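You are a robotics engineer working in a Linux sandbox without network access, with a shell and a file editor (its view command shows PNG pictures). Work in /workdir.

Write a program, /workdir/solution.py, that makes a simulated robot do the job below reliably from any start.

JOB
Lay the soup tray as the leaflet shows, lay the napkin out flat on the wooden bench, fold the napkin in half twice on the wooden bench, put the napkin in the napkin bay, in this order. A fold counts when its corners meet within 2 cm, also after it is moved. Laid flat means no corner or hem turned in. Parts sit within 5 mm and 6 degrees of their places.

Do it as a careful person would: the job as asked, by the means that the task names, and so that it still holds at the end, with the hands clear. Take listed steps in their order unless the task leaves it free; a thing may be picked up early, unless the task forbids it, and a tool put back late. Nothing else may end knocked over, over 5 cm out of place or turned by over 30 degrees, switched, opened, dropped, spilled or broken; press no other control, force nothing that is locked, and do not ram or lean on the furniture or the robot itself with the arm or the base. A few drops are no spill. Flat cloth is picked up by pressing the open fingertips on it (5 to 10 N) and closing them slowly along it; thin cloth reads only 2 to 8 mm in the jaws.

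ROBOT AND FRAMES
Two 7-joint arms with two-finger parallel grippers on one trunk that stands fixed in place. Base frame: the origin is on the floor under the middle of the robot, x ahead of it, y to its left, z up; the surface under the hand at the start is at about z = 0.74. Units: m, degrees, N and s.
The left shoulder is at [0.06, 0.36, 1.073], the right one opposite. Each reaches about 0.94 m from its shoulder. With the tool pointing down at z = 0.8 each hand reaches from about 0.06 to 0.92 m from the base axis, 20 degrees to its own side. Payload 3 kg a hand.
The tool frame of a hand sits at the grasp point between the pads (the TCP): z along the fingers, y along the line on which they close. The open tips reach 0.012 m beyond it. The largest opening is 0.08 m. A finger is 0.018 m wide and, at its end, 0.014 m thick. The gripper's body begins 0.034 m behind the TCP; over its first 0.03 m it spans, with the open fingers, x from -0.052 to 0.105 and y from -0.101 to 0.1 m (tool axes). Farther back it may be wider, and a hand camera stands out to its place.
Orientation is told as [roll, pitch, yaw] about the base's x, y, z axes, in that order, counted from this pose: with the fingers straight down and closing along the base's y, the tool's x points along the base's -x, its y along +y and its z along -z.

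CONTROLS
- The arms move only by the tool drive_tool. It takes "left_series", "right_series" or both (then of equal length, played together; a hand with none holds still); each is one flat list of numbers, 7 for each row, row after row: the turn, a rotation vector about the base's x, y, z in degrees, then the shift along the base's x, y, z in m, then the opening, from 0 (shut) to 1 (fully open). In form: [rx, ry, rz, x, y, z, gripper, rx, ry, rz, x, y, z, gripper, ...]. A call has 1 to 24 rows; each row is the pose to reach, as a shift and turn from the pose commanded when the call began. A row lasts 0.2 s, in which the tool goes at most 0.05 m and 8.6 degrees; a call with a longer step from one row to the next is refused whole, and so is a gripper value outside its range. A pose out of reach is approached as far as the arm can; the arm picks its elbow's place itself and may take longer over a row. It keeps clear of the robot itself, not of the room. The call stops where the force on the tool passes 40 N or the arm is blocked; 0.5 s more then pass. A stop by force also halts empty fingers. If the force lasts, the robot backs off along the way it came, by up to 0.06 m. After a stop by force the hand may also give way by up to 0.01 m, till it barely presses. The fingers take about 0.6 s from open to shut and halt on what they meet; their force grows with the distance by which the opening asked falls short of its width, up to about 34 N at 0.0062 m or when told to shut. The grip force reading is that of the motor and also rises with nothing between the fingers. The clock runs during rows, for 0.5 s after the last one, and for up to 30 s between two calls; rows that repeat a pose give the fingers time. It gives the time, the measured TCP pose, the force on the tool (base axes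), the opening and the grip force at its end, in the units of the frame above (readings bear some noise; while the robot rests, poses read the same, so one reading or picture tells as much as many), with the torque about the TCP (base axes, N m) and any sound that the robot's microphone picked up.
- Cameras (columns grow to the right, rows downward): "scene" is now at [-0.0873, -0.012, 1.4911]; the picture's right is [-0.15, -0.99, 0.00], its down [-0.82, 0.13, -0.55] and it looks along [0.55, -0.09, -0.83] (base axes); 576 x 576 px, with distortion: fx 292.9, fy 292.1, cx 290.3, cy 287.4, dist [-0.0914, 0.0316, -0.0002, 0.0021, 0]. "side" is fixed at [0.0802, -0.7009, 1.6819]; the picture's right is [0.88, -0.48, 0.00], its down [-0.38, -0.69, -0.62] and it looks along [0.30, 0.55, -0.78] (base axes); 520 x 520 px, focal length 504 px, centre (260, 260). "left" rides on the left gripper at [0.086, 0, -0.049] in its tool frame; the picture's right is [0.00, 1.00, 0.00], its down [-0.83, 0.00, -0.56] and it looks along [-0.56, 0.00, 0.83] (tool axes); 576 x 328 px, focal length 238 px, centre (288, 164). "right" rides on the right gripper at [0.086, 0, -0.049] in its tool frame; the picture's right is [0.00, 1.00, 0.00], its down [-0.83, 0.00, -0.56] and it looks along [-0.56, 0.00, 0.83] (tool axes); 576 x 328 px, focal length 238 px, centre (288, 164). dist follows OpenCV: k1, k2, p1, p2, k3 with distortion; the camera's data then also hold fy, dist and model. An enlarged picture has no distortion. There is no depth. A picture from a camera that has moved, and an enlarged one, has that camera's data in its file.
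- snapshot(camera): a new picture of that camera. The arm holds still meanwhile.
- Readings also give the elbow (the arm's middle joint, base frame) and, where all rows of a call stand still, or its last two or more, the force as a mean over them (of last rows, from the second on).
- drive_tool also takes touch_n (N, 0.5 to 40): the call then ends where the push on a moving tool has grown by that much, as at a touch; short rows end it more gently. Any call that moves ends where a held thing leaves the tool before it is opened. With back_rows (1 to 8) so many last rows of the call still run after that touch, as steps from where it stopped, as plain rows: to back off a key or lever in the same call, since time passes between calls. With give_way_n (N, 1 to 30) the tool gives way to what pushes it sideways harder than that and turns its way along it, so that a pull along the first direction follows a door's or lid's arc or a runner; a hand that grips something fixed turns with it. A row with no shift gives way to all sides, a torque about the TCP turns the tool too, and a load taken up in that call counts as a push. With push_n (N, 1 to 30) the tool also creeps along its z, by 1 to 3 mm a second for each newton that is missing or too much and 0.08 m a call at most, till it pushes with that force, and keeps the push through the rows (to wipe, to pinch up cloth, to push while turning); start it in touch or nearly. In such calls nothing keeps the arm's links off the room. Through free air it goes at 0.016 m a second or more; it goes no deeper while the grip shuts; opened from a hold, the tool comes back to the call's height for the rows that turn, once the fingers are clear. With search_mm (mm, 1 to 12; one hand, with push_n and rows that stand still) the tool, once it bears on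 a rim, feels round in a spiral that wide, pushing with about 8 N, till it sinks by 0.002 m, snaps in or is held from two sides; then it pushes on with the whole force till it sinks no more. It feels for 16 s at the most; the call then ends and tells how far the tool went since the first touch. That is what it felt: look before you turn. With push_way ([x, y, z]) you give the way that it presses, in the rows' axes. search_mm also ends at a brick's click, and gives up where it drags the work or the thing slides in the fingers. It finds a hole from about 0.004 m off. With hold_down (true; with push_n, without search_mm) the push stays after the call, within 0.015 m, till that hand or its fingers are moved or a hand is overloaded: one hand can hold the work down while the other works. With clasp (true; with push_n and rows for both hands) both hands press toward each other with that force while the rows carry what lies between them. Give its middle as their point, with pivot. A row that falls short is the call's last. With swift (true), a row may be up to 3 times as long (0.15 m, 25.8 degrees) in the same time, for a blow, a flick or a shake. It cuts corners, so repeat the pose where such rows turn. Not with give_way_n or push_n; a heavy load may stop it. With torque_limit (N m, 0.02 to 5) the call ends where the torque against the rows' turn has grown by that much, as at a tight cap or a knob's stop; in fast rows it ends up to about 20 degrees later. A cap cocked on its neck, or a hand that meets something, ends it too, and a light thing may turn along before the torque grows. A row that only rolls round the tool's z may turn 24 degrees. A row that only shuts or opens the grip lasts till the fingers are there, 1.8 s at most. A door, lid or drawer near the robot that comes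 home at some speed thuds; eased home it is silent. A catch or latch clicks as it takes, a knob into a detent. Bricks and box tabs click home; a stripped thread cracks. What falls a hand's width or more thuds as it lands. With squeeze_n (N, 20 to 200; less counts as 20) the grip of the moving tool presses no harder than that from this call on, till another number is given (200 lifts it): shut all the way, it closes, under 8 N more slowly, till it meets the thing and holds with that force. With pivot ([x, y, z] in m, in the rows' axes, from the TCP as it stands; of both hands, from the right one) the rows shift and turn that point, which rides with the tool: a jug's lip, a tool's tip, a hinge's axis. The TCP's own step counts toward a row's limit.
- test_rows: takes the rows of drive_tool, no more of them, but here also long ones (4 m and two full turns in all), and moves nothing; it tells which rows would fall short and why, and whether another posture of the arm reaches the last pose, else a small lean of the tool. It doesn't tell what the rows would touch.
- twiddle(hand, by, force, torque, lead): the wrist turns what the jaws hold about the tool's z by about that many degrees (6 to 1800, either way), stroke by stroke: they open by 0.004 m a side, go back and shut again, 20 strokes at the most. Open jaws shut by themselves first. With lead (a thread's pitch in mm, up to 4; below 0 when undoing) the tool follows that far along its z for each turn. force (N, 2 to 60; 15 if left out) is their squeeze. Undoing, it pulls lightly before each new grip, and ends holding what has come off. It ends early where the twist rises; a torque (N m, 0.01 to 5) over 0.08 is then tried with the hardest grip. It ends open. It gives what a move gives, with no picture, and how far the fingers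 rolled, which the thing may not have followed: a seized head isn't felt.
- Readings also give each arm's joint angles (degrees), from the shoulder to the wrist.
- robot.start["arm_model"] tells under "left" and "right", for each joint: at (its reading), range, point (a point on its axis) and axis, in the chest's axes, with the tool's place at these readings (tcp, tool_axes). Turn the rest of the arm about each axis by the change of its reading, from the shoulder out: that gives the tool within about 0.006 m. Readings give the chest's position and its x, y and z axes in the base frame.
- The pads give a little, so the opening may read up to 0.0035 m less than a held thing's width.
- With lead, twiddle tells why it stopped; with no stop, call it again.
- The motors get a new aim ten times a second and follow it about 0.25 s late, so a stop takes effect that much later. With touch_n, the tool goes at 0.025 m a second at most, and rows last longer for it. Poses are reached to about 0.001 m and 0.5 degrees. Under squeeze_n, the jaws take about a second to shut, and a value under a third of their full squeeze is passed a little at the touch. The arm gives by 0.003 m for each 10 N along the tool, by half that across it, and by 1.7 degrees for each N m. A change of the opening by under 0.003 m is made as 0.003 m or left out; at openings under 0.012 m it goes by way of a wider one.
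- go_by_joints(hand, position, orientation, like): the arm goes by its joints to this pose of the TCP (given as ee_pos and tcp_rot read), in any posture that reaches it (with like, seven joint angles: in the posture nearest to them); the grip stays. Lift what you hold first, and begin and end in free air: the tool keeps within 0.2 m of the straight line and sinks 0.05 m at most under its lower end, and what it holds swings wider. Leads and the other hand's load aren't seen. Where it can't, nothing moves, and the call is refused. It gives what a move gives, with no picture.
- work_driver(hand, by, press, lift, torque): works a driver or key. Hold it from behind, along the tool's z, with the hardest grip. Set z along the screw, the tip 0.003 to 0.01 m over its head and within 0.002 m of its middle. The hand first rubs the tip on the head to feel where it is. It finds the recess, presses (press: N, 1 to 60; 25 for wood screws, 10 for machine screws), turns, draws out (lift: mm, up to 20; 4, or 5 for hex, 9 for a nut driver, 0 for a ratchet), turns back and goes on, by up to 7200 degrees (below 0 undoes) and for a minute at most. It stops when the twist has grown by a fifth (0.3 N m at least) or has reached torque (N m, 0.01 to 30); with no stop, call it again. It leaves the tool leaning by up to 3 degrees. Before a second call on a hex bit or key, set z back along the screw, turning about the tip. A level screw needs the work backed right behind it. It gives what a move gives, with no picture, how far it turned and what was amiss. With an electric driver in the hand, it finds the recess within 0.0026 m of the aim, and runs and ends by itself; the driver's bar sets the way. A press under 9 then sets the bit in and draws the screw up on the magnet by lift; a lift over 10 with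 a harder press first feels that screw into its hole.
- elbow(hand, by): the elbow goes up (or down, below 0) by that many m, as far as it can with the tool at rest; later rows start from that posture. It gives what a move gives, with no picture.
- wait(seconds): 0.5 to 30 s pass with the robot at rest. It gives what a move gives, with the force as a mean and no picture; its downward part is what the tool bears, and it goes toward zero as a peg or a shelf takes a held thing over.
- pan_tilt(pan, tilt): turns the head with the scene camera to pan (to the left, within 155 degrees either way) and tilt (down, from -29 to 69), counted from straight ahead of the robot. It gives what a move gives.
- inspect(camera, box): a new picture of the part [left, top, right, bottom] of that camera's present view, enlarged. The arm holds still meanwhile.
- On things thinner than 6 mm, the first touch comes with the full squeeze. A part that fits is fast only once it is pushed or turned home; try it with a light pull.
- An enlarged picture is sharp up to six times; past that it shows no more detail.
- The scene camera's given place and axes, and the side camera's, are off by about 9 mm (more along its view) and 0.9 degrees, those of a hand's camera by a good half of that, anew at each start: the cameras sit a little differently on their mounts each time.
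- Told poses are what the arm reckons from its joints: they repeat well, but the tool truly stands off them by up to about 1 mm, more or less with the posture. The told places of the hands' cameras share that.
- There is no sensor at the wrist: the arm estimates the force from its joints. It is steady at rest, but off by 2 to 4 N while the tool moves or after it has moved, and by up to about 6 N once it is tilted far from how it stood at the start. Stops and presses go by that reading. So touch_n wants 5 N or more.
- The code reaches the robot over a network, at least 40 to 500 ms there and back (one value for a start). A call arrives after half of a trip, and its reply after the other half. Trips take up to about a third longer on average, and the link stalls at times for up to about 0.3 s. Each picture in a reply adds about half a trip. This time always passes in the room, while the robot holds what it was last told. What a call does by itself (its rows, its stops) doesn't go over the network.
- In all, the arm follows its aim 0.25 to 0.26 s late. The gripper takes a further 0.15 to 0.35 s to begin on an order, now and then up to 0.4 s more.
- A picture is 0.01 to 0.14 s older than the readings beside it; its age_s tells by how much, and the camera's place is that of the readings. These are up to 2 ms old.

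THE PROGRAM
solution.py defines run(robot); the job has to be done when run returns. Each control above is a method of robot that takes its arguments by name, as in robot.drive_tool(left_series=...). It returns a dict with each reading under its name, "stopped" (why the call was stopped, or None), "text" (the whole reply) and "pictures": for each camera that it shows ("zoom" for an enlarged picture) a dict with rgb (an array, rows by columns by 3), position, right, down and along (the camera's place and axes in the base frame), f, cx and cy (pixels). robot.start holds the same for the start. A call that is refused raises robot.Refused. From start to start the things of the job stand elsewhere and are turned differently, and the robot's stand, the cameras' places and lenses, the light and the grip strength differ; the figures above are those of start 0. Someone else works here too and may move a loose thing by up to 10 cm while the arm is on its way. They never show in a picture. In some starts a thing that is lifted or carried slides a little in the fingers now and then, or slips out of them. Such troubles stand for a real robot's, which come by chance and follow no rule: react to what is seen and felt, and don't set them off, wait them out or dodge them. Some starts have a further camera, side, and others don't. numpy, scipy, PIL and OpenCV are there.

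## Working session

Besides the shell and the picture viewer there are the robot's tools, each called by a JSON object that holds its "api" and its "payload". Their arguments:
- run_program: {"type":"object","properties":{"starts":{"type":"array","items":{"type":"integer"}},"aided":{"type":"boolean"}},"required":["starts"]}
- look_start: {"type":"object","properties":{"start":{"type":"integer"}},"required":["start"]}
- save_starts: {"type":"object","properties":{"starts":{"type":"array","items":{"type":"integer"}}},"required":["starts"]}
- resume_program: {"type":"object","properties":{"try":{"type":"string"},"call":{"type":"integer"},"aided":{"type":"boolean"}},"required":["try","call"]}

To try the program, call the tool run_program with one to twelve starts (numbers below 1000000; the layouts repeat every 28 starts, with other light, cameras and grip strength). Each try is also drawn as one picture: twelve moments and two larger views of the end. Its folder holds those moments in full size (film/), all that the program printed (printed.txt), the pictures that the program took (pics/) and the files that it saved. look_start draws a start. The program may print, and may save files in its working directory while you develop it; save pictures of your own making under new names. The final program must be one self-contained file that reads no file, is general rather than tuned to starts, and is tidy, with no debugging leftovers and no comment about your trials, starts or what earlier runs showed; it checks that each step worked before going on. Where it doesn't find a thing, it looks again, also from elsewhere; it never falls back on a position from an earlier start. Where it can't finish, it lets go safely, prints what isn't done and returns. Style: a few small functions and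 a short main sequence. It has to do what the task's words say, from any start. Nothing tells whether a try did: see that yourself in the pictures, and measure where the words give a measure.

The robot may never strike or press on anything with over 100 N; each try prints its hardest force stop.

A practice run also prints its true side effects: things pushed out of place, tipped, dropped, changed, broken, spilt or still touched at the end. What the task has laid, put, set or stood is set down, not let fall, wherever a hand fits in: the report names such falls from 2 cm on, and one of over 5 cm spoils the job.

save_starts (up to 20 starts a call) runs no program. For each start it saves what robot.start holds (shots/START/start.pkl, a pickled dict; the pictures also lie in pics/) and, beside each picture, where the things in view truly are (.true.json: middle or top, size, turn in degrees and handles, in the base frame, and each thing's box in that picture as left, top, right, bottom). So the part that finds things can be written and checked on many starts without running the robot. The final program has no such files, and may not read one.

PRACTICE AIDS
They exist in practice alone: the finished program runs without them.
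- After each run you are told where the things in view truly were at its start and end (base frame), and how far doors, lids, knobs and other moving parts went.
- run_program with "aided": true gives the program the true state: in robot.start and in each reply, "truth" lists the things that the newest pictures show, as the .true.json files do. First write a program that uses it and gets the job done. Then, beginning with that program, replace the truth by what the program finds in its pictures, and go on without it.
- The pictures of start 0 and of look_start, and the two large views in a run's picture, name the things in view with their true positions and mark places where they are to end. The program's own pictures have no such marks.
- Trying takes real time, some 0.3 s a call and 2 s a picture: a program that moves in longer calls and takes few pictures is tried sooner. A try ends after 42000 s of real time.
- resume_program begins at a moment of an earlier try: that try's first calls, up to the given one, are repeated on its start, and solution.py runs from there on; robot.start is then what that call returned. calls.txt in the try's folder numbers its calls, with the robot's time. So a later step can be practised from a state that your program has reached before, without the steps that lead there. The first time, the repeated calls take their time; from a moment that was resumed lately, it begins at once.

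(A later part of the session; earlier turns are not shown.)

```bash
cd /workdir && python tools/trace.py 083_start0 083_start1 083_start3 083_start7 083_start12 083_start15 083_start21 083_start22 2>&1 | cut -c1-220; cat tools/trace.py | head -50
```

```text
== 083_start0
   STAGE 0    [300, 296, 293, 306, 424, 421] [1, 1, 1, 1]
   fold 1 ([0.5847 0.3579] 50.97 1 0.1401) 0.2886 ([0.52 0.3622] 90 1 0.1401) 2.678 last ([0.7229 0.2407] 50 -1 0.1442)
   pinched    [262, 302, 256, 306, 401, 398] [1, 1, 1, 1]
   hang       top 934 [[66, -21, 1], [7, 0, -4]] at [[754, 207], [716, 501]]
   draped     top 786 [[26, -20, 0], [11, -1, -5]] at [[651, 208], [648, 513]]
   open       top 755 [[26, -20, 0], [11, 0, -4]] at [[651, 208], [648, 513]]
   sheet v90  top 755 [[26, -20, 0], [11, 0, -4]] at [[651, 208], [648, 513]]
   sheet v91  top 754 [[26, -19, 0], [11, -4, -1]] at [[651, 309], [649, 610]]
   face       top 756 [[26, -18, 0], [9, 2, -5]] at [[651, 311], [646, 617]]
   turned     max 49 top 795 [[14, -6], [-10, 12], [4, 6], [-8, -12]] [1, 1, 47, 8]
   open       max 31 top 767 [[10, -6], [-15, 14], [1, 2], [3, -10]] [1, 1, 8, 4]
   sheet v92  max 31 top 755 [[8, -5], [-16, 12], [2, 2], [6, -9]] [1, 0, 7, 5]
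   sheet v94  max 30 top 757 [[5, 5], [-8, -16], [-4, 4], [7, 8]] [-12, -12, -3, -3]
   face       max 31 top 761 [[4, 7], [-11, -10], [0, 1], [8, 2]] [11, -2, 19, 20]
   bay (432.9 342.9 40) 0
   over bay   max 29 top 038 [[4, 6], [-10, -1], [-2, -2], [8, -3]] [288, 272, 295, 295]
   in bay     max 30 top 813 [[5, 6], [-11, -1], [-1, -3], [8, -3]] [64, 47, 71, 70]
   open       max 22 top 793 [[5, 2], [-9, 4], [-3, -3], [7, -3]] [42, 31, 46, 44]
   sheet v97  max 11 top 782 [[3, 3], [-3, 1], [-4, -4], [5, 0]] [7, 6, 12, 13]
   STAGE 0    [294, 291, 294, 283, 422, 398] [1, 8, 1, 3]
   fold 1 ([0.5488 0.3618] 61.31 1 0.1376) 0.1525 ([0.52 0.3622] 90 1 0.1376) 2.628 last ([0.4531 0.4122] 60 1 0.1456)
   pinched    [295, 253, 298, 258, 405, 377] [1, 8, 1, 3]
   hang       top 931 [[-14, -24, 0], [-8, -17, 6]] at [[730, 207], [715, 492]]
   draped     top 787 [[-13, -12, 4], [-12, -24, -1]] at [[634, 208], [633, 494]]
   open       top 756 [[-13, -11, 5], [-12, -24, -1]] at [[633, 209], [633, 494]]
   sheet v115 top 756 [[-13, -11, 5], [-12, -24, -1]] at [[633, 209], [633, 494]]
   sheet v116 top 757 [[-13, -12, 5], [-13, -22, 8]] at [[629, 305], [635, 591]]
   face       top 759 [[-13, -12, 5], [-9, -20, -8]] at [[629, 305], [638, 596]]
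   turned     max 38 top 790 [[-8, -12], [-1, 18], [5, -6], [5, 0]] [10, 30, 32, 5]
   open       max 35 top 771 [[-8, -12], [0, 20], [4, -8], [3, 0]] [6, 18, 12, 1]
   sheet v117 max 36 top 762 [[-8, -12], [-1, 21], [4, -8], [4, 0]] [5, 18, 13, 1]
   sheet v119 max 36 top 757 [[12, -9], [-20, 3], [8, 6], [0, -1]] [-3, 3, -1, -12]
   face       max 38 top 764 [[11, -5], [-19, -4], [9, 3], [-1, 5]] [1, 24, 15, 1]
   bay (433 343 40) 0
   over bay   max 40 top 040 [[9, 6], [-20, -11], [11, -4], [-1, 8]] [276, 297, 288, 278]
   in bay     max 43 top 814 [[10, 0], [-19, -8], [11, -2], [-1, 10]] [42, 72, 60, 50]
   open       max 35 top 793 [[4, 2], [-13, -6], [10, -2], [-2, 7]] [8, 38, 20, 11]
   sheet v122 max 28 top 781 [[6, -1], [-18, -1], [9, -2], [3, 3]] [8, 22, 20, 8]
== 083_start1
   STAGE 0    [299, 299, 299, 301, 423, 423] [1, 1, 1, 1]
   fold 1 ([0.5324 0.2809] 59.74 1 0.1408) 0 ([0.54 0.3204] 90 1 0.1408) 2.09 last ([0.6899 0.1854] 60 -1 0.1433)
   pinched    [305, 258, 302, 262, 400, 399] [1, 2, 1, 1]
   hang       top 934 [[41, -15, -4], [3, 1, -4]] at [[755, 164], [736, 466]]
   draped     top 786 [[8, -2, 1], [4, 3, 0]] at [[669, 168], [667, 472]]
   open       top 753 [[8, -2, 0], [4, 3, 1]] at [[669, 168], [667, 472]]
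   sheet v104 top 753 [[8, -2, 0], [4, 3, 1]] at [[669, 168], [667, 472]]
   sheet v105 top 752 [[8, -2, 1], [5, 3, 3]] at [[667, 206], [668, 512]]
   face       top 757 [[8, -1, 1], [4, 2, 1]] at [[667, 207], [667, 513]]
   turned     max 33 top 789 [[9, -2], [-4, -2], [-5, 4], [1, 0]] [1, 22, 31, 1]
   open       max 12 top 768 [[8, -1], [-4, -2], [-4, 3], [0, 0]] [2, 2, 3, 1]
   sheet v106 max  9 top 754 [[6, 0], [-3, -2], [-2, 3], [-2, 0]] [2, 2, 3, 1]
   sheet v108 max  8 top 754 [[1, 4], [2, 0], [-5, 0], [1, -4]] [-8, -5, -3, -6]
   face       max 15 top 759 [[2, 4], [1, 2], [-4, -2], [1, -2]] [6, 7, 17, 3]
   bay (451.6 361.6 40) 0
   over bay   max 22 top 036 [[1, 4], [2, 0], [-2, -8], [-2, 4]] [282, 283, 290, 271]
   in bay     max 27 top 811 [[2, 3], [2, 1], [-1, -8], [-4, 3]] [56, 56, 65, 41]
   open       max  8 top 789 [[2, 4], [2, 2], [-2, -4], [0, -2]] [24, 24, 25, 19]
   sheet v111 max  8 top 767 [[2, 4], [2, 0], [0, -4], [-2, 0]] [8, 9, 10, 7]
== 083_start3
   STAGE 0    [299, 298, 301, 302, 422, 426] [1, 1, 6, 8]
   fold 1 ([0.6162 0.3011] 70.87 -1 0.1384) 0.001453 ([0.52 0.3729] 90 1 0.1384) 2.192 last ([0.444 0.3642] 70 1 0.1334)
   pinched    [306, 261, 303, 259, 402, 399] [1, 1, 6, 8]
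   hang       top 933 [[5, 1, 1], [39, 14, 8]] at [[717, 513], [766, 236]]
   draped     top 787 [[-2, 6, 0], [4, 1, 0]] at [[646, 525], [649, 222]]
   open       top 755 [[-1, 6, 0], [5, 1, 0]] at [[646, 525], [650, 222]]
   sheet v72  top 755 [[-1, 6, 0], [5, 1, 0]] at [[646, 525], [650, 222]]
   sheet v73  top 753 [[-1, 9, 3], [5, 2, 0]] at [[646, 564], [649, 262]]
   face       top 758 [[2, 7, 15], [5, 2, 0]] at [[646, 566], [649, 262]]
   turned     max 52 top 792 [[-3, -2], [3, -7], [0, -9], [0, 18]] [39, 1, 1, 46]
   open       max 16 top 769 [[-4, -4], [3, -2], [0, -3], [0, 8]] [9, 1, 1, 13]
   sheet v74  max 14 top 754 [[-2, -4], [2, -2], [0, -2], [0, 8]] [4, 1, 1, 11]
   sheet v76  max 24 top 754 [[3, 2], [2, -2], [3, -7], [-9, 7]] [-6, -16, -16, 0]
   face       max 20 top 762 [[4, -2], [2, 1], [2, -2], [-8, 3]] [17, 10, 6, 22]
   bay (453 363 40) 0
   over bay   max 20 top 039 [[5, -3], [2, 2], [0, 3], [-7, -2]] [293, 288, 281, 299]
   in bay     max 20 top 815 [[5, -4], [2, 2], [0, 2], [-7, -2]] [69, 64, 57, 75]
   open       max 27 top 795 [[4, 0], [1, 4], [-3, 6], [-3, -8]] [41, 40, 32, 55]
   sheet v79  max 11 top 777 [[3, -1], [0, 3], [0, 0], [-3, -3]] [10, 8, 7, 17]
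   STAGE 0    [304, 297, 302, 291, 421, 423] [3, 6, 1, 1]
   fold 1 ([0.5849 0.3059] 72.58 -1 0.1394) 0 ([0.52 0.3729] 90 1 0.1394) 2.17 last ([0.419 0.3642] 70 1 0.1454)
   pinched    [307, 258, 304, 261, 401, 400] [2, 6, 1, 1]
   hang       top 936 [[-14, 5, -2], [-7, 14, -11]] at [[709, 518], [743, 233]]
   draped     top 786 [[2, 2, -1], [4, -2, -1]] at [[647, 527], [646, 222]]
   open       top 769 [[2, 2, -1], [4, -2, -1]] at [[646, 526], [646, 222]]
   sheet v94  top 750 [[2, 2, -1], [4, -2, -1]] at [[646, 526], [646, 222]]
   sheet v95  top 747 [[2, -6, -8], [4, -2, -1]] at [[645, 557], [646, 265]]
   face       top 759 [[-4, -2, -11], [4, -2, -1]] at [[638, 569], [646, 265]]
   turned     max 60 top 792 [[8, 9], [12, -6], [8, -4], [-26, 0]] [52, 1, 2, 3]
   open       max 45 top 778 [[6, 0], [13, -2], [8, 0], [-26, 4]] [34, 1, 2, 3]
   sheet v96  max 44 top 775 [[5, -1], [13, -2], [8, 0], [-26, 4]] [34, 1, 2, 3]
   sheet v98  max 29 top 752 [[4, 15], [2, -10], [0, 1], [-6, -5]] [-14, -29, -23, -9]
   face       max 48 top 769 [[13, 16], [2, -8], [-9, -3], [-5, -6]] [17, -23, -14, -15]
   bay (453 363 40) 0
   over bay   max 50 top 043 [[16, 9], [0, 0], [-9, -3], [-8, -6]] [290, 243, 261, 254]
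   in bay     max 59 top 819 [[22, 8], [-4, 1], [-8, -3], [-9, -5]] [66, 13, 34, 28]
   open       max 34 top 799 [[9, 6], [10, 3], [-8, -3], [-11, -6]] [36, 7, 8, 15]
   sheet v101 max 18 top 774 [[5, 8], [8, 2], [-8, -1], [-4, -8]] [9, 7, 8, 9]
   STAGE 0    [296, 303, 303, 301, 430, 421] [2, 8, 1, 10]
   fold 1 ([0.5341 0.3229] 69.99 1 0.1396) 0 ([0.52 0.3729] 90 1 0.1396) 2.165 last ([0.7055 0.274] 70 -1 0.1259)
   pinched    [300, 264, 305, 260, 406, 394] [2, 7, 1, 10]
   hang       top 938 [[-15, 4, -5], [-51, 9, 1]] at [[720, 517], [691, 235]]
   draped     top 787 [[1, 1, -8], [-23, 17, 0]] at [[646, 526], [627, 240]]
   open       top 753 [[1, 1, -9], [-23, 17, 0]] at [[644, 525], [627, 239]]
   sheet v117 top 753 [[1, 1, -9], [-23, 17, 0]] at [[644, 525], [627, 239]]
   sheet v118 top 753 [[1, -4, -10], [-22, 16, 0]] at [[644, 563], [626, 279]]
   face       top 759 [[-1, 3, -16], [-22, 16, 0]] at [[642, 567], [626, 279]]
   turned     max 50 top 791 [[9, 2], [-7, 8], [14, -8], [-16, -3]] [48, 1, 1, 11]
   open       max 27 top 771 [[8, -5], [-10, 10], [10, -7], [-8, 1]] [12, 1, 1, 4]
   sheet v119 max 27 top 754 [[11, -4], [-12, 8], [9, -8], [-7, 5]] [6, 0, 1, 3]
   sheet v121 max 27 top 753 [[3, 14], [-4, -12], [8, 2], [-6, -4]] [-9, -12, -18, -3]
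   face       max 37 top 764 [[6, 7], [-6, -6], [6, 7], [-5, -7]] [24, -8, 5, 11]
   bay (453 363 40) 0
   over bay   max 45 top 044 [[12, -6], [-12, -4], [0, 11], [1, -1]] [304, 266, 274, 278]
   in bay     max 46 top 818 [[13, -7], [-12, -4], [-1, 11], [0, 1]] [78, 40, 48, 51]
   open       max 29 top 793 [[11, 0], [-11, -4], [0, 7], [-1, -2]] [38, 19, 24, 26]
   sheet v124 max 22 top 780 [[3, 3], [-9, -12], [3, 5], [4, 3]] [17, 6, 7, 8]
== 083_start7
   STAGE 0    [287, 287, 302, 296, 426, 402] [5, 1, 2, 4]
   fold 1 ([0.4616 0.2602] 49.26 1 0.1374) 0 ([0.5 0.3213] 90 1 0.1374) 2.044 last ([0.6479 0.1398] 50 -1 0.1374)
   pinched    [248, 289, 263, 303, 405, 376] [5, 1, 1, 4]
   hang       top 929 [[18, -35, -13], [16, -5, 0]] at [[697, 168], [694, 463]]
   draped     top 786 [[18, -17, 5], [3, -5, 2]] at [[629, 169], [631, 468]]
   open       top 752 [[18, -17, 5], [3, -5, 2]] at [[629, 169], [631, 468]]
   sheet v63  top 752 [[18, -17, 5], [3, -5, 2]] at [[629, 169], [631, 468]]
   sheet v64  top 751 [[18, -17, 5], [2, 0, 9]] at [[629, 210], [630, 509]]
   face       top 758 [[18, -17, 5], [2, -6, 1]] at [[629, 210], [626, 511]]
   turned     max 37 top 791 [[8, -8], [-10, 8], [0, 2], [2, -2]] [7, 2, 37, 24]
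   open       max 24 top 769 [[6, -6], [-11, 11], [3, -2], [2, -3]] [5, 2, 10, 10]
   sheet v65  max 24 top 753 [[6, -5], [-12, 11], [4, -1], [2, -4]] [6, 2, 7, 6]
   sheet v67  max 23 top 753 [[5, 5], [-11, -12], [1, 5], [4, 3]] [-1, 1, 4, 1]
   face       max 25 top 762 [[6, 6], [-11, -10], [1, 2], [3, 4]] [12, 4, 21, 12]
   bay (444.3 354.3 40) 0
   over bay   max 51 top 037 [[-10, 20], [-15, 6], [12, -16], [14, -10]] [268, 262, 296, 286]
   in bay     max 27 top 812 [[4, 9], [-9, -2], [2, -5], [3, -2]] [55, 45, 70, 60]
   open       max 18 top 790 [[4, 5], [-10, -4], [3, 0], [2, 0]] [28, 20, 29, 25]
   sheet v70  max 23 top 775 [[5, 6], [-13, -6], [4, 0], [5, 0]] [12, 8, 14, 13]
== 083_start12
   STAGE 0    [289, 287, 295, 291, 426, 395] [4, 1, 4, 22]
   fold 1 ([0.5383 0.3433] 50.26 1 0.138) 0 ([0.48 0.3602] 90 1 0.138) 5.333 last ([0.6769 0.2387] 50 -1 0.1415)
   pinched    [299, 260, 299, 250, 402, 383] [5, 1, 4, 22]
   hang       top 932 [[24, 3, -5], [7, 9, 7]] at [[691, 507], [692, 222]]
   draped     top 786 [[8, 1, 1], [2, 8, 0]] at [[608, 512], [605, 216]]
   open       top 753 [[8, 2, 2], [2, 8, 0]] at [[608, 513], [605, 216]]
   sheet v91  top 753 [[8, 2, 2], [2, 8, 0]] at [[608, 513], [605, 216]]
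   sheet v92  top 753 [[8, 5, 8], [3, 8, 0]] at [[608, 612], [604, 314]]
   face       top 757 [[9, 3, 10], [3, 8, 0]] at [[608, 613], [604, 314]]
   turned     max 58 top 791 [[1, -7], [2, -2], [0, -10], [-2, 19]] [36, 1, 1, 51]
   open       max 20 top 767 [[1, -5], [2, 1], [-1, -2], [-2, 5]] [9, 1, 1, 20]
   sheet v93  max 16 top 756 [[1, -5], [2, 1], [-1, -1], [-3, 4]] [6, 1, 1, 16]
   sheet v95  max 29 top 754 [[5, 4], [-4, -2], [2, -5], [-4, 3]] [-5, -13, -13, 14]
   face       max 18 top 763 [[5, 1], [-3, 2], [1, 0], [-2, -3]] [18, 7, 5, 23]
   bay (274 184 33) 1.67
   over bay   max 16 top 037 [[-5, 2], [3, -4], [-2, -4], [4, 4]] [297, 289, 285, 297]
   in bay     max 16 top 809 [[-5, 2], [3, -4], [-2, -4], [4, 4]] [69, 60, 56, 68]
   open       max 17 top 793 [[-4, 1], [2, -5], [0, -5], [1, 9]] [41, 40, 38, 47]
   sheet v98  max 17 top 783 [[-5, 2], [3, -3], [2, -4], [0, 6]] [12, 8, 7, 20]
== 083_start15
   STAGE 0    [303, 304, 304, 306, 430, 431] [3, 5, 3, 2]
   fold 1 ([0.5059 0.3774] 59.71 1 0.1401) 0.006103 ([0.5 0.3619] 90 1 0.1401) 2.665 last ([0.6649 0.2869] 60 -1 0.1439)
   pinched    [261, 307, 265, 308, 404, 405] [3, 5, 3, 2]
   hang       top 930 [[45, 10, -7], [8, -1, 0]] at [[731, 215], [699, 507]]
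   draped     top 786 [[7, 4, 4], [4, 2, 3]] at [[629, 210], [630, 514]]
   open       top 755 [[7, 4, 4], [4, 2, 3]] at [[629, 210], [630, 514]]
   sheet v78  top 755 [[7, 4, 4], [4, 2, 3]] at [[629, 210], [630, 514]]
   sheet v79  top 755 [[7, 5, 4], [3, 4, 3]] at [[631, 311], [630, 613]]
   face       top 758 [[7, 4, 4], [5, 2, 6]] at [[631, 311], [629, 617]]
   turned     max 48 top 793 [[10, -2], [4, -6], [4, 10], [-18, -2]] [4, 1, 45, 4]
   open       max 17 top 770 [[8, 0], [2, -2], [-1, 4], [-9, -2]] [5, 1, 9, 4]
   sheet v80  max 11 top 754 [[2, 0], [-4, -3], [2, 6], [0, -2]] [3, 1, 4, 4]
   sheet v82  max 16 top 753 [[0, 2], [4, -6], [-6, 4], [2, 1]] [-10, -11, -3, -7]
   face       max 15 top 760 [[1, 0], [2, -2], [-6, 2], [2, 0]] [17, 7, 19, 18]
   bay (449.3 359.3 40) 0
   over bay   max 13 top 037 [[0, 0], [3, 0], [-6, 0], [2, -1]] [295, 287, 297, 296]
   in bay     max 14 top 812 [[0, 0], [3, 1], [-6, 0], [2, 0]] [69, 61, 72, 70]
   open       max 13 top 790 [[-1, 0], [-1, 4], [-2, -2], [4, -2]] [45, 38, 50, 46]
   sheet v85  max  6 top 774 [[-1, 1], [0, 0], [-2, -1], [4, 0]] [9, 7, 11, 10]
   STAGE 0    [304, 300, 302, 296, 424, 426] [3, 1, 1, 3]
   fold 1 ([0.5073 0.3726] 58.96 1 0.139) 0.0007747 ([0.5 0.3619] 90 1 0.139) 2.658 last ([0.6649 0.2869] 60 -1 0.1396)
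   pinched    [305, 262, 306, 256, 400, 400] [3, 1, 1, 3]
   hang       top 932 [[26, 16, -2], [1, 2, -2]] at [[743, 229], [707, 508]]
   draped     top 786 [[11, 3, 2], [2, 4, 1]] at [[628, 212], [627, 516]]
   open       top 763 [[11, 3, 2], [2, 5, 1]] at [[628, 212], [626, 516]]
   sheet v105 top 754 [[11, 3, 2], [2, 5, 1]] at [[628, 212], [626, 516]]
   sheet v106 top 754 [[10, 3, 3], [3, 4, 0]] at [[627, 308], [628, 613]]
   face       top 759 [[10, 4, 3], [3, 4, 1]] at [[627, 309], [627, 615]]
   turned     max 37 top 789 [[6, 0], [-2, -2], [-2, 6], [-2, -3]] [4, 30, 37, 1]
   open       max  9 top 766 [[6, 2], [-1, -3], [-2, 2], [-2, -1]] [1, 3, 5, 1]
   sheet v107 max  9 top 755 [[6, 2], [0, -3], [-2, 2], [-4, -1]] [1, 2, 4, 1]
   sheet v109 max 14 top 753 [[-2, 5], [3, 2], [-3, 1], [2, -8]] [-9, -3, -2, -12]
   face       max 15 top 760 [[-1, 4], [3, 1], [-2, -1], [0, -4]] [6, 8, 13, -2]
   bay (449.3 359.3 40) 0
   over bay   max 53 top 036 [[8, -2], [11, -6], [6, -10], [-25, 18]] [286, 286, 290, 257]
   in bay     max 33 top 810 [[2, 0], [6, -3], [0, -6], [-9, 8]] [61, 60, 63, 35]
   open       max 10 top 790 [[0, 4], [4, -2], [0, -4], [-5, 2]] [21, 19, 22, 15]
   sheet v112 max 10 top 773 [[-1, 4], [4, -2], [0, -4], [-4, 2]] [8, 9, 11, 7]
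== 083_start21
   STAGE 0    [303, 301, 290, 298, 425, 418] [1, 1, 1, 6]
   fold 1 ([0.5857 0.3766] 60.88 1 0.1396) 0.773 ([0.5 0.3908] 90 1 0.1396) 4.005 last ([0.7399 0.2858] 60 -1 0.14)
   pinched    [267, 303, 257, 296, 401, 395] [1, 1, 1, 6]
   hang       top 934 [[-2, 2, 1], [-29, 3, 5]] at [[697, 536], [678, 247]]
   draped     top 787 [[-5, -1, 0], [-17, 3, 0]] at [[623, 542], [610, 244]]
   open       top 765 [[-5, -1, 0], [-15, 3, 0]] at [[622, 541], [610, 243]]
   sheet v97  top 759 [[-5, -1, 0], [-15, 3, 0]] at [[622, 541], [610, 243]]
   sheet v98  top 758 [[-4, -2, -3], [-14, 2, 0]] at [[626, 609], [605, 311]]
   face       top 759 [[-6, -1, 0], [-14, 2, 0]] at [[623, 611], [605, 311]]
   turned     max 44 top 793 [[11, 2], [-15, 12], [9, -8], [-5, -5]] [39, 5, 1, 1]
   open       max 25 top 771 [[10, 2], [-13, 6], [9, -6], [-6, -2]] [13, 5, 1, 1]
   sheet v99  max 24 top 762 [[10, 2], [-12, 5], [9, -5], [-6, -2]] [13, 5, 1, 1]
   sheet v101 max 21 top 757 [[-2, 11], [-6, -8], [5, 2], [4, -6]] [4, 2, -13, -1]
   face       max 24 top 760 [[-2, 9], [-10, -6], [7, 6], [5, -8]] [20, 10, 12, 4]
   bay (190 280 26) 1.75
   over bay   max 25 top 041 [[-8, 2], [-2, 8], [-2, -8], [12, -2]] [300, 286, 298, 286]
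   in bay     max 25 top 810 [[-9, 1], [-2, 8], [-2, -9], [12, -1]] [69, 55, 66, 55]
   open       max 40 top 814 [[-21, 3], [2, 6], [0, -5], [19, -3]] [41, 37, 49, 41]
   sheet v104 max 34 top 778 [[-15, 3], [3, 13], [-3, -8], [14, -7]] [7, 9, 13, 21]
== 083_start22
   STAGE 0    [300, 303, 294, 286, 434, 402] [1, 2, 1, 1]
   fold 1 ([0.5412 0.3503] 70.15 1 0.1394) 0.09362 ([0.5 0.3598] 90 1 0.1394) 2.634 last ([0.442 0.3861] 70 1 0.145)
   pinched    [305, 262, 302, 255, 409, 388] [1, 2, 1, 1]
   hang       top 935 [[1, 12, -7], [10, 16, 7]] at [[706, 512], [747, 243]]
   draped     top 786 [[17, 18, -2], [1, 10, 1]] at [[628, 517], [626, 218]]
   open       top 767 [[16, 18, -2], [1, 10, 1]] at [[627, 517], [625, 218]]
   sheet v80  top 752 [[16, 18, -2], [1, 10, 1]] at [[627, 517], [625, 218]]
   sheet v81  top 751 [[17, 12, -12], [1, 10, 1]] at [[628, 613], [624, 317]]
   face       top 758 [[10, 15, -3], [1, 10, 1]] at [[625, 620], [624, 317]]
   turned     max 33 top 795 [[0, -10], [6, 6], [6, -3], [-12, 6]] [31, 3, 2, 28]
   open       max 26 top 777 [[-4, -14], [8, 9], [8, 0], [-12, 5]] [1, 2, 1, 5]
   sheet v82  max 25 top 768 [[-4, -13], [8, 9], [8, 0], [-12, 5]] [1, 2, 1, 4]
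   sheet v84  max 22 top 761 [[13, 0], [-8, 4], [2, 4], [-6, -8]] [-2, -7, -10, 1]
   face       max 20 top 762 [[12, 0], [-8, 2], [2, 4], [-6, -6]] [5, 8, 5, 7]
   bay (196.5 286.5 26) 1.75
   over bay   max 32 top 044 [[-12, -12], [6, 8], [12, 0], [-5, 4]] [286, 301, 304, 287]
   in bay     max 30 top 812 [[-10, -13], [6, 8], [10, 0], [-8, 5]] [54, 69, 72, 53]
   open       max 20 top 786 [[-2, -12], [0, 5], [2, -2], [0, 8]] [25, 29, 27, 25]
   sheet v87  max 17 top 770 [[0, -10], [0, 6], [3, -1], [-4, 6]] [11, 14, 14, 13]
"""trace.py RUN_startS...: corner offsets from flat to bay. strip: upper minus lower (towards open edge, along the fold)"""
import sys,re,numpy as np
for run in sys.argv[1:]:
    print('==',run); on=False; stage=-1
    for l in open('/workdir/runs/%s/log.txt'%run):
        if l.startswith('STAGE 0'): on=True; stage=0
        if l.startswith('TROUBLE'):
            if on: print('  ',l.strip())
            on=False
        if not on: continue
        if l.startswith(('fold 1','bay')): print('  ',l.strip()[:150])
        m=re.search(r'top ([\d.]+) d (\[.*?\]) K (\[\[.*\]\])',l)
        if not m: continue
        K=np.array(eval(m[3]),float); d=eval(m[2]); tag=' '.join(l.split()[:2]) if l.startswith(('STAGE',' sheet')) else l.split('(')[0].strip()
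        if l.startswith('STAGE'):
            stage=int(l.split()[1]); 
            if stage==3: on=False
            if stage: continue
        if max(d)<120: print('   %-10s max %2d top %s'%(tag,max(d),m[1][2:]),(K[:,:2]-K[:,:2].mean(0)).round().astype(int).tolist(),(K[:,2]-740).astype(int).tolist())
        elif min(d)<80:
            P=[(0,1),(3,2)] if d[0]<d[1] else [(0,3),(1,2)]
            print('   %-10s top %s'%(tag,m[1][2:]),[(K[a]-K[b]).astype(int).tolist() for a,b in P],'at',[K[a,:2].astype(int).tolist() for a,b in P])
        else: print('   %-10s'%tag,d,(K[:,2]-740).astype(int).tolist())
```

```bash
cd /workdir && for s in 0 1 3 7 12 15 21 22; do echo "== $s"; grep -E "aside|laid|quarter \[|quarter |strip |JOB END|DONE|bay " runs/083_start$s/log.txt | cut -c1-170; done
```

```text
== 0
strip [0.3108 0.1536 0.3077 0.1513] 0.5291
quarter [0.159 0.1547 0.1557 0.1527] 0.2713
aside 0.03
bay (432.9 342.9 40) 0
  over bay (0.0031 0.08) NAP open 0.10 top 1.038 d [23, 25, 9, 12, 12, 29] K [[578, -72, 1028], [563, -79, 1012], [572, -80, 1035], [581, -81, 1035]]
  in bay (0.0031 0.08) NAP open 0.20 top 0.813 d [24, 26, 9, 11, 13, 30] K [[618, 60, 804], [602, 53, 787], [612, 51, 811], [621, 51, 810]]
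laid [0.129 0.1381 0.1538 0.1944] 0.09027
strip [0.309 0.1521 0.3002 0.1513] 0.5171
quarter [0.1611 0.1544 0.1492 0.1542] 0.2683
aside 0.06
bay (433 343 40) 0
  over bay (0.0032 0.08) NAP open 0.11 top 1.040 d [40, 33, 20, 10, 16, 33] K [[586, -69, 1016], [557, -86, 1037], [588, -79, 1028], [576, -67, 1018]]
  in bay (0.0032 0.08) NAP open 0.23 top 0.814 d [43, 33, 20, 17, 18, 34] K [[627, 57, 782], [598, 48, 812], [628, 54, 800], [616, 67, 790]]
laid [0.1437 0.1632 0.1515 0.1503] 0.08957
STEP lay the napkin flat, fold it twice and put it in its bay t=1662
JOB END t=1679
== 1
strip [0.3078 0.1518 0.3064 0.1536] 0.5275
quarter [0.1519 0.1512 0.152 0.1509] 0.2591
aside 0.06
bay (451.6 361.6 40) 0
  over bay (0.0032 0.08) NAP open 0.11 top 1.036 d [5, 11, 22, 11, 15, 13] K [[565, -166, 1022], [566, -171, 1023], [562, -178, 1030], [562, -167, 1011]]
  in bay (0.0032 0.08) NAP open 0.23 top 0.811 d [2, 13, 27, 16, 15, 16] K [[562, -32, 796], [562, -34, 796], [559, -43, 805], [556, -32, 781]]
laid [0.1458 0.1612 0.1539 0.1473] 0.0887
STEP lay the napkin flat, fold it twice and put it in its bay t=1129
JOB END t=1132
== 3
strip [0.3029 0.1515 0.3021 0.1511] 0.5144
quarter [0.1501 0.1502 0.1485 0.1439] 0.2479
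aside 0.03
bay (453 363 40) 0
  over bay (0.0031 0.0799) NAP open 0.11 top 1.039 d [8, 7, 20, 13, 14, 15] K [[512, -84, 1033], [509, -79, 1028], [507, -78, 1021], [500, -83, 1039]]
  in bay (0.0031 0.0799) NAP open 0.19 top 0.815 d [8, 7, 20, 14, 14, 15] K [[505, 49, 809], [502, 55, 804], [500, 55, 797], [493, 51, 815]]
laid [0.155 0.1486 0.1537 0.0995] 0.09783
strip [0.3009 0.1527 0.3047 0.1463] 0.5031
quarter [0.1532 0.1509 0.1522 0.1461] 0.256
aside 0.06
bay (453 363 40) 0
  over bay (0.0031 0.0799) NAP open 0.12 top 1.043 d [50, 20, 8, 46, 40, 15] K [[506, -65, 1030], [490, -74, 983], [481, -77, 1001], [482, -80, 994]]
  in bay (0.0031 0.0799) NAP open 0.22 top 0.819 d [59, 22, 6, 51, 45, 17] K [[502, 65, 806], [476, 58, 753], [472, 54, 774], [471, 52, 768]]
laid [0.155 0.1606 0.1564 0.1352] 0.09333
STEP lay the napkin flat, fold it twice and put it in its bay t=1093
JOB END t=1096
strip [0.3032 0.1482 0.3077 0.1513] 0.5113
quarter [0.1494 0.1519 0.1526 0.1489] 0.256
aside 0.045
bay (453 363 40) 0
  over bay (0.0031 0.0799) NAP open 0.11 top 1.044 d [45, 21, 13, 29, 37, 18] K [[508, -83, 1044], [484, -81, 1006], [496, -66, 1014], [497, -78, 1018]]
  in bay (0.0031 0.0799) NAP open 0.22 top 0.818 d [46, 20, 10, 31, 38, 17] K [[501, 52, 818], [476, 55, 780], [487, 70, 788], [488, 60, 791]]
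laid [0.1531 0.1632 0.1533 0.1228] 0.08693
DONE t=1506
== 7
strip [0.3076 0.1544 0.3029 0.1507] 0.5245
quarter [0.1523 0.1524 0.1508 0.1473] 0.2562
aside 0.06
bay (444.3 354.3 40) 0
  over bay (0.003 0.08) NAP open 0.12 top 1.037 d [17, 48, 11, 43, 51, 41] K [[534, -238, 1008], [529, -253, 1002], [556, -274, 1036], [558, -269, 1026]]
  in bay (0.003 0.08) NAP open 0.22 top 0.812 d [20, 27, 10, 12, 21, 19] K [[571, -121, 795], [558, -132, 785], [569, -135, 810], [570, -132, 800]]
laid [0.134 0.1569 0.1566 0.152] 0.08841
STEP lay the napkin flat, fold it twice and put it in its bay t=863
JOB END t=866
UNFINISHED the napkin could not be laid flat
== 12
strip [0.3066 0.1537 0.3065 0.1521] 0.5261
quarter [0.1548 0.1527 0.1516 0.1472] 0.2583
aside 0.03
bay (274 184 33) 1.67
  over bay (0.0032 0.0799) NAP open 0.11 top 1.037 d [13, 6, 16, 9, 14, 11] K [[302, -56, 1037], [310, -62, 1029], [305, -62, 1025], [311, -54, 1037]]
  in bay (0.0032 0.0799) NAP open 0.21 top 0.809 d [13, 6, 16, 9, 15, 11] K [[312, -193, 809], [320, -199, 800], [315, -199, 796], [321, -191, 808]]
laid [0.1131 0.1543 0.1552 0.1621] 0.09949
STEP lay the napkin flat, fold it twice and put it in its bay t=978
JOB END t=982
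== 15
strip [0.3075 0.1536 0.3042 0.1515] 0.5248
quarter [0.1554 0.1526 0.1513 0.1537] 0.2641
aside 0.03
bay (449.3 359.3 40) 0
  over bay (0.0032 0.08) NAP open 0.10 top 1.037 d [9, 13, 8, 2, 6, 9] K [[557, -50, 1035], [560, -50, 1027], [551, -50, 1037], [559, -51, 1036]]
  in bay (0.0032 0.08) NAP open 0.18 top 0.812 d [9, 14, 8, 2, 7, 9] K [[559, 88, 809], [562, 89, 801], [553, 88, 812], [561, 88, 810]]
laid [0.1041 0.1638 0.1321 0.1514] 0.08899
strip [0.3029 0.1526 0.309 0.1543] 0.5253
quarter [0.1539 0.154 0.1513 0.1479] 0.2577
aside 0.06
bay (449.3 359.3 40) 0
  over bay (0.0031 0.08) NAP open 0.10 top 1.036 d [4, 8, 53, 48, 8, 52] K [[562, -44, 1026], [565, -47, 1026], [560, -51, 1030], [529, -24, 997]]
  in bay (0.0031 0.08) NAP open 0.23 top 0.810 d [5, 7, 33, 29, 7, 31] K [[563, 93, 801], [567, 90, 800], [561, 87, 803], [552, 101, 775]]
laid [0.1406 0.1578 0.1554 0.1529] 0.08647
STEP lay the napkin flat, fold it twice and put it in its bay t=1636
JOB END t=1640
== 21
strip [0.3091 0.1505 0.3026 0.1466] 0.5099
quarter [0.152 0.1598 0.1504 0.1481] 0.2614
aside 0.03
bay (190 280 26) 1.75
  over bay (0.003 0.08) NAP open 0.09 top 1.041 d [17, 21, 19, 25, 12, 16] K [[591, -147, 1040], [598, -140, 1026], [598, -157, 1038], [611, -150, 1026]]
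  in bay (0.003 0.08) NAP open 0.14 top 0.810 d [17, 20, 20, 25, 13, 17] K [[455, -173, 809], [462, -166, 795], [462, -183, 806], [476, -175, 795]]
laid [0.1364 0.1429 0.1287 0.1943] 0.1066
JOB END t=1936
== 22
strip [0.3057 0.1497 0.3088 0.1486] 0.5162
quarter [0.1556 0.154 0.1512 0.1476] 0.2616
aside 0.06
bay (196.5 286.5 26) 1.75
  over bay (0.0033 0.08) NAP open 0.08 top 1.044 d [31, 10, 24, 17, 32, 18] K [[629, -198, 1026], [647, -178, 1041], [653, -186, 1044], [636, -182, 1027]]
  in bay (0.0033 0.08) NAP open 0.22 top 0.812 d [30, 9, 27, 18, 30, 21] K [[499, -238, 794], [515, -217, 809], [519, -225, 812], [501, -220, 793]]
laid [0.1416 0.161 0.1452 0.1568] 0.08882
STEP lay the napkin flat, fold it twice and put it in its bay t=917
JOB END t=921
```

```bash
cd /workdir && cat tools/seq.py | head -40; ls dev; cat part/../dev/notes.py 2>/dev/null | head -5; grep -n "def note" -r dev/*.py | head -30
```

```text
import sys,re,glob
for d in sorted(glob.glob('/workdir/runs/%s_start*'%sys.argv[1]),key=lambda d:int(d.split('start')[-1])):
    out=[]
    try: L=open(d+'/log.txt').read().splitlines()
    except: continue
    for l in L:
        if l.startswith(' sheet'):
            m=re.search(r'v(\d+) share ([\d.]+) whole (\d)',l)
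            s='v%s:%.2f'%(m[1],float(m[2]))
            if out and out[-1].startswith('v'): out[-1]=s
            else: out.append(s)
        elif l.startswith('choice') and 'None' not in l:
            m=re.search(r'choice ([\d.]+) \(\(\[(\S+) (\S+)\] (\S+) (\S+) (\S+)\) \((.*?)\)',l)
            out.append('2H(sc%.2f L%d s%s w%d c%d'%(float(m[1]),float(m[4]),m[5],2000*float(m[6]),len(m[7].split())))
        elif l.startswith('lay ') and out[-1].startswith('2H'):
            m=re.search(r'lay \(\[(\S+) (\S+)\] (\S+)',l); out[-1]+=' >L%d)'%float(m[3])
        elif l.startswith('by one'): out.append('1H')
        elif l.startswith('TROUBLE'): out.append('!'+{'carried':'carry','napkin':'miss','even':'uneven','down':'down'}.get(l.split()[-1],l[8:40]) if 'cannot get' not in l else '!get')
        elif l.startswith('STAGE'): out.append('**S%s %s %s'%(l.split()[1],l.split()[2],l.split(' d ')[-1].split(' K')[0].replace(' ','')))
        elif l.startswith(('DONE','CRASH')): out.append(l[:5])
    print(d.split('_')[-1],' '.join(out))
cl.py
cloth_run.py
crop.py
exp
full_run.py
hooks.py
labelled.pkl
lib.py
mock.py
mounts.pkl
plan.py
plan2.py
plan3.py
prof.py
res.sh
room.py
sheets.py
sv.py
sv2.py
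t1.py
t10.py
t11.py
t12.py
t13.py
t14.py
t15.py
t16.py
t17.py
t18.py
t19.py
t2.py
t20.py
t21.py
t22.py
t23.py
t24.py
t25.py
t26.py
t27.py
t3.py
t30.py
t31.py
t32.py
t33.py
t34.py
t35.py
t4.py
t5.py
t6.py
t7.py
t8.py
t9.py
tips.pkl
top.py
trayfit.py
traymeasure.py
trayx.npy
dev/hooks.py:13:def note(*a):
dev/hooks.py:20:def note_move(arms,path,origin,options):
dev/hooks.py:23:def note_view(arms,hand,reply,view):
dev/hooks.py:34:def note_piece(tag,piece,before=None):
dev/hooks.py:36:def note_tray(tag,tray,quality,mount=None):
dev/hooks.py:39:def note_leaflet(L):
dev/hooks.py:42:def note_held(arms,held,seen):
dev/hooks.py:53:def note_sheet(sheet):
dev/hooks.py:55:def note_cloth(arms,tag):
dev/hooks.py:69:def note_snap(arms,tag,end=None,cams=HANDS):
dev/hooks.py:74:def note_corners(hold,corners):
dev/hooks.py:77:def note_fold(n):
dev/hooks.py:83:def note_strip(bench,end):
dev/hooks.py:90:def note_quarter(bench,corners):
dev/hooks.py:96:def note_step(bench,name):
dev/mock.py:41:def note(*a):
dev/plan2.py:16:    def note(*a): out.append(a)
dev/plan3.py:9:        def note(*a): out.append(a)
dev/t27.py:5:def note(*a):
dev/t32.py:9:def note_piece(tag,p,before=None):
dev/t34.py:6:def note(*a):
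```

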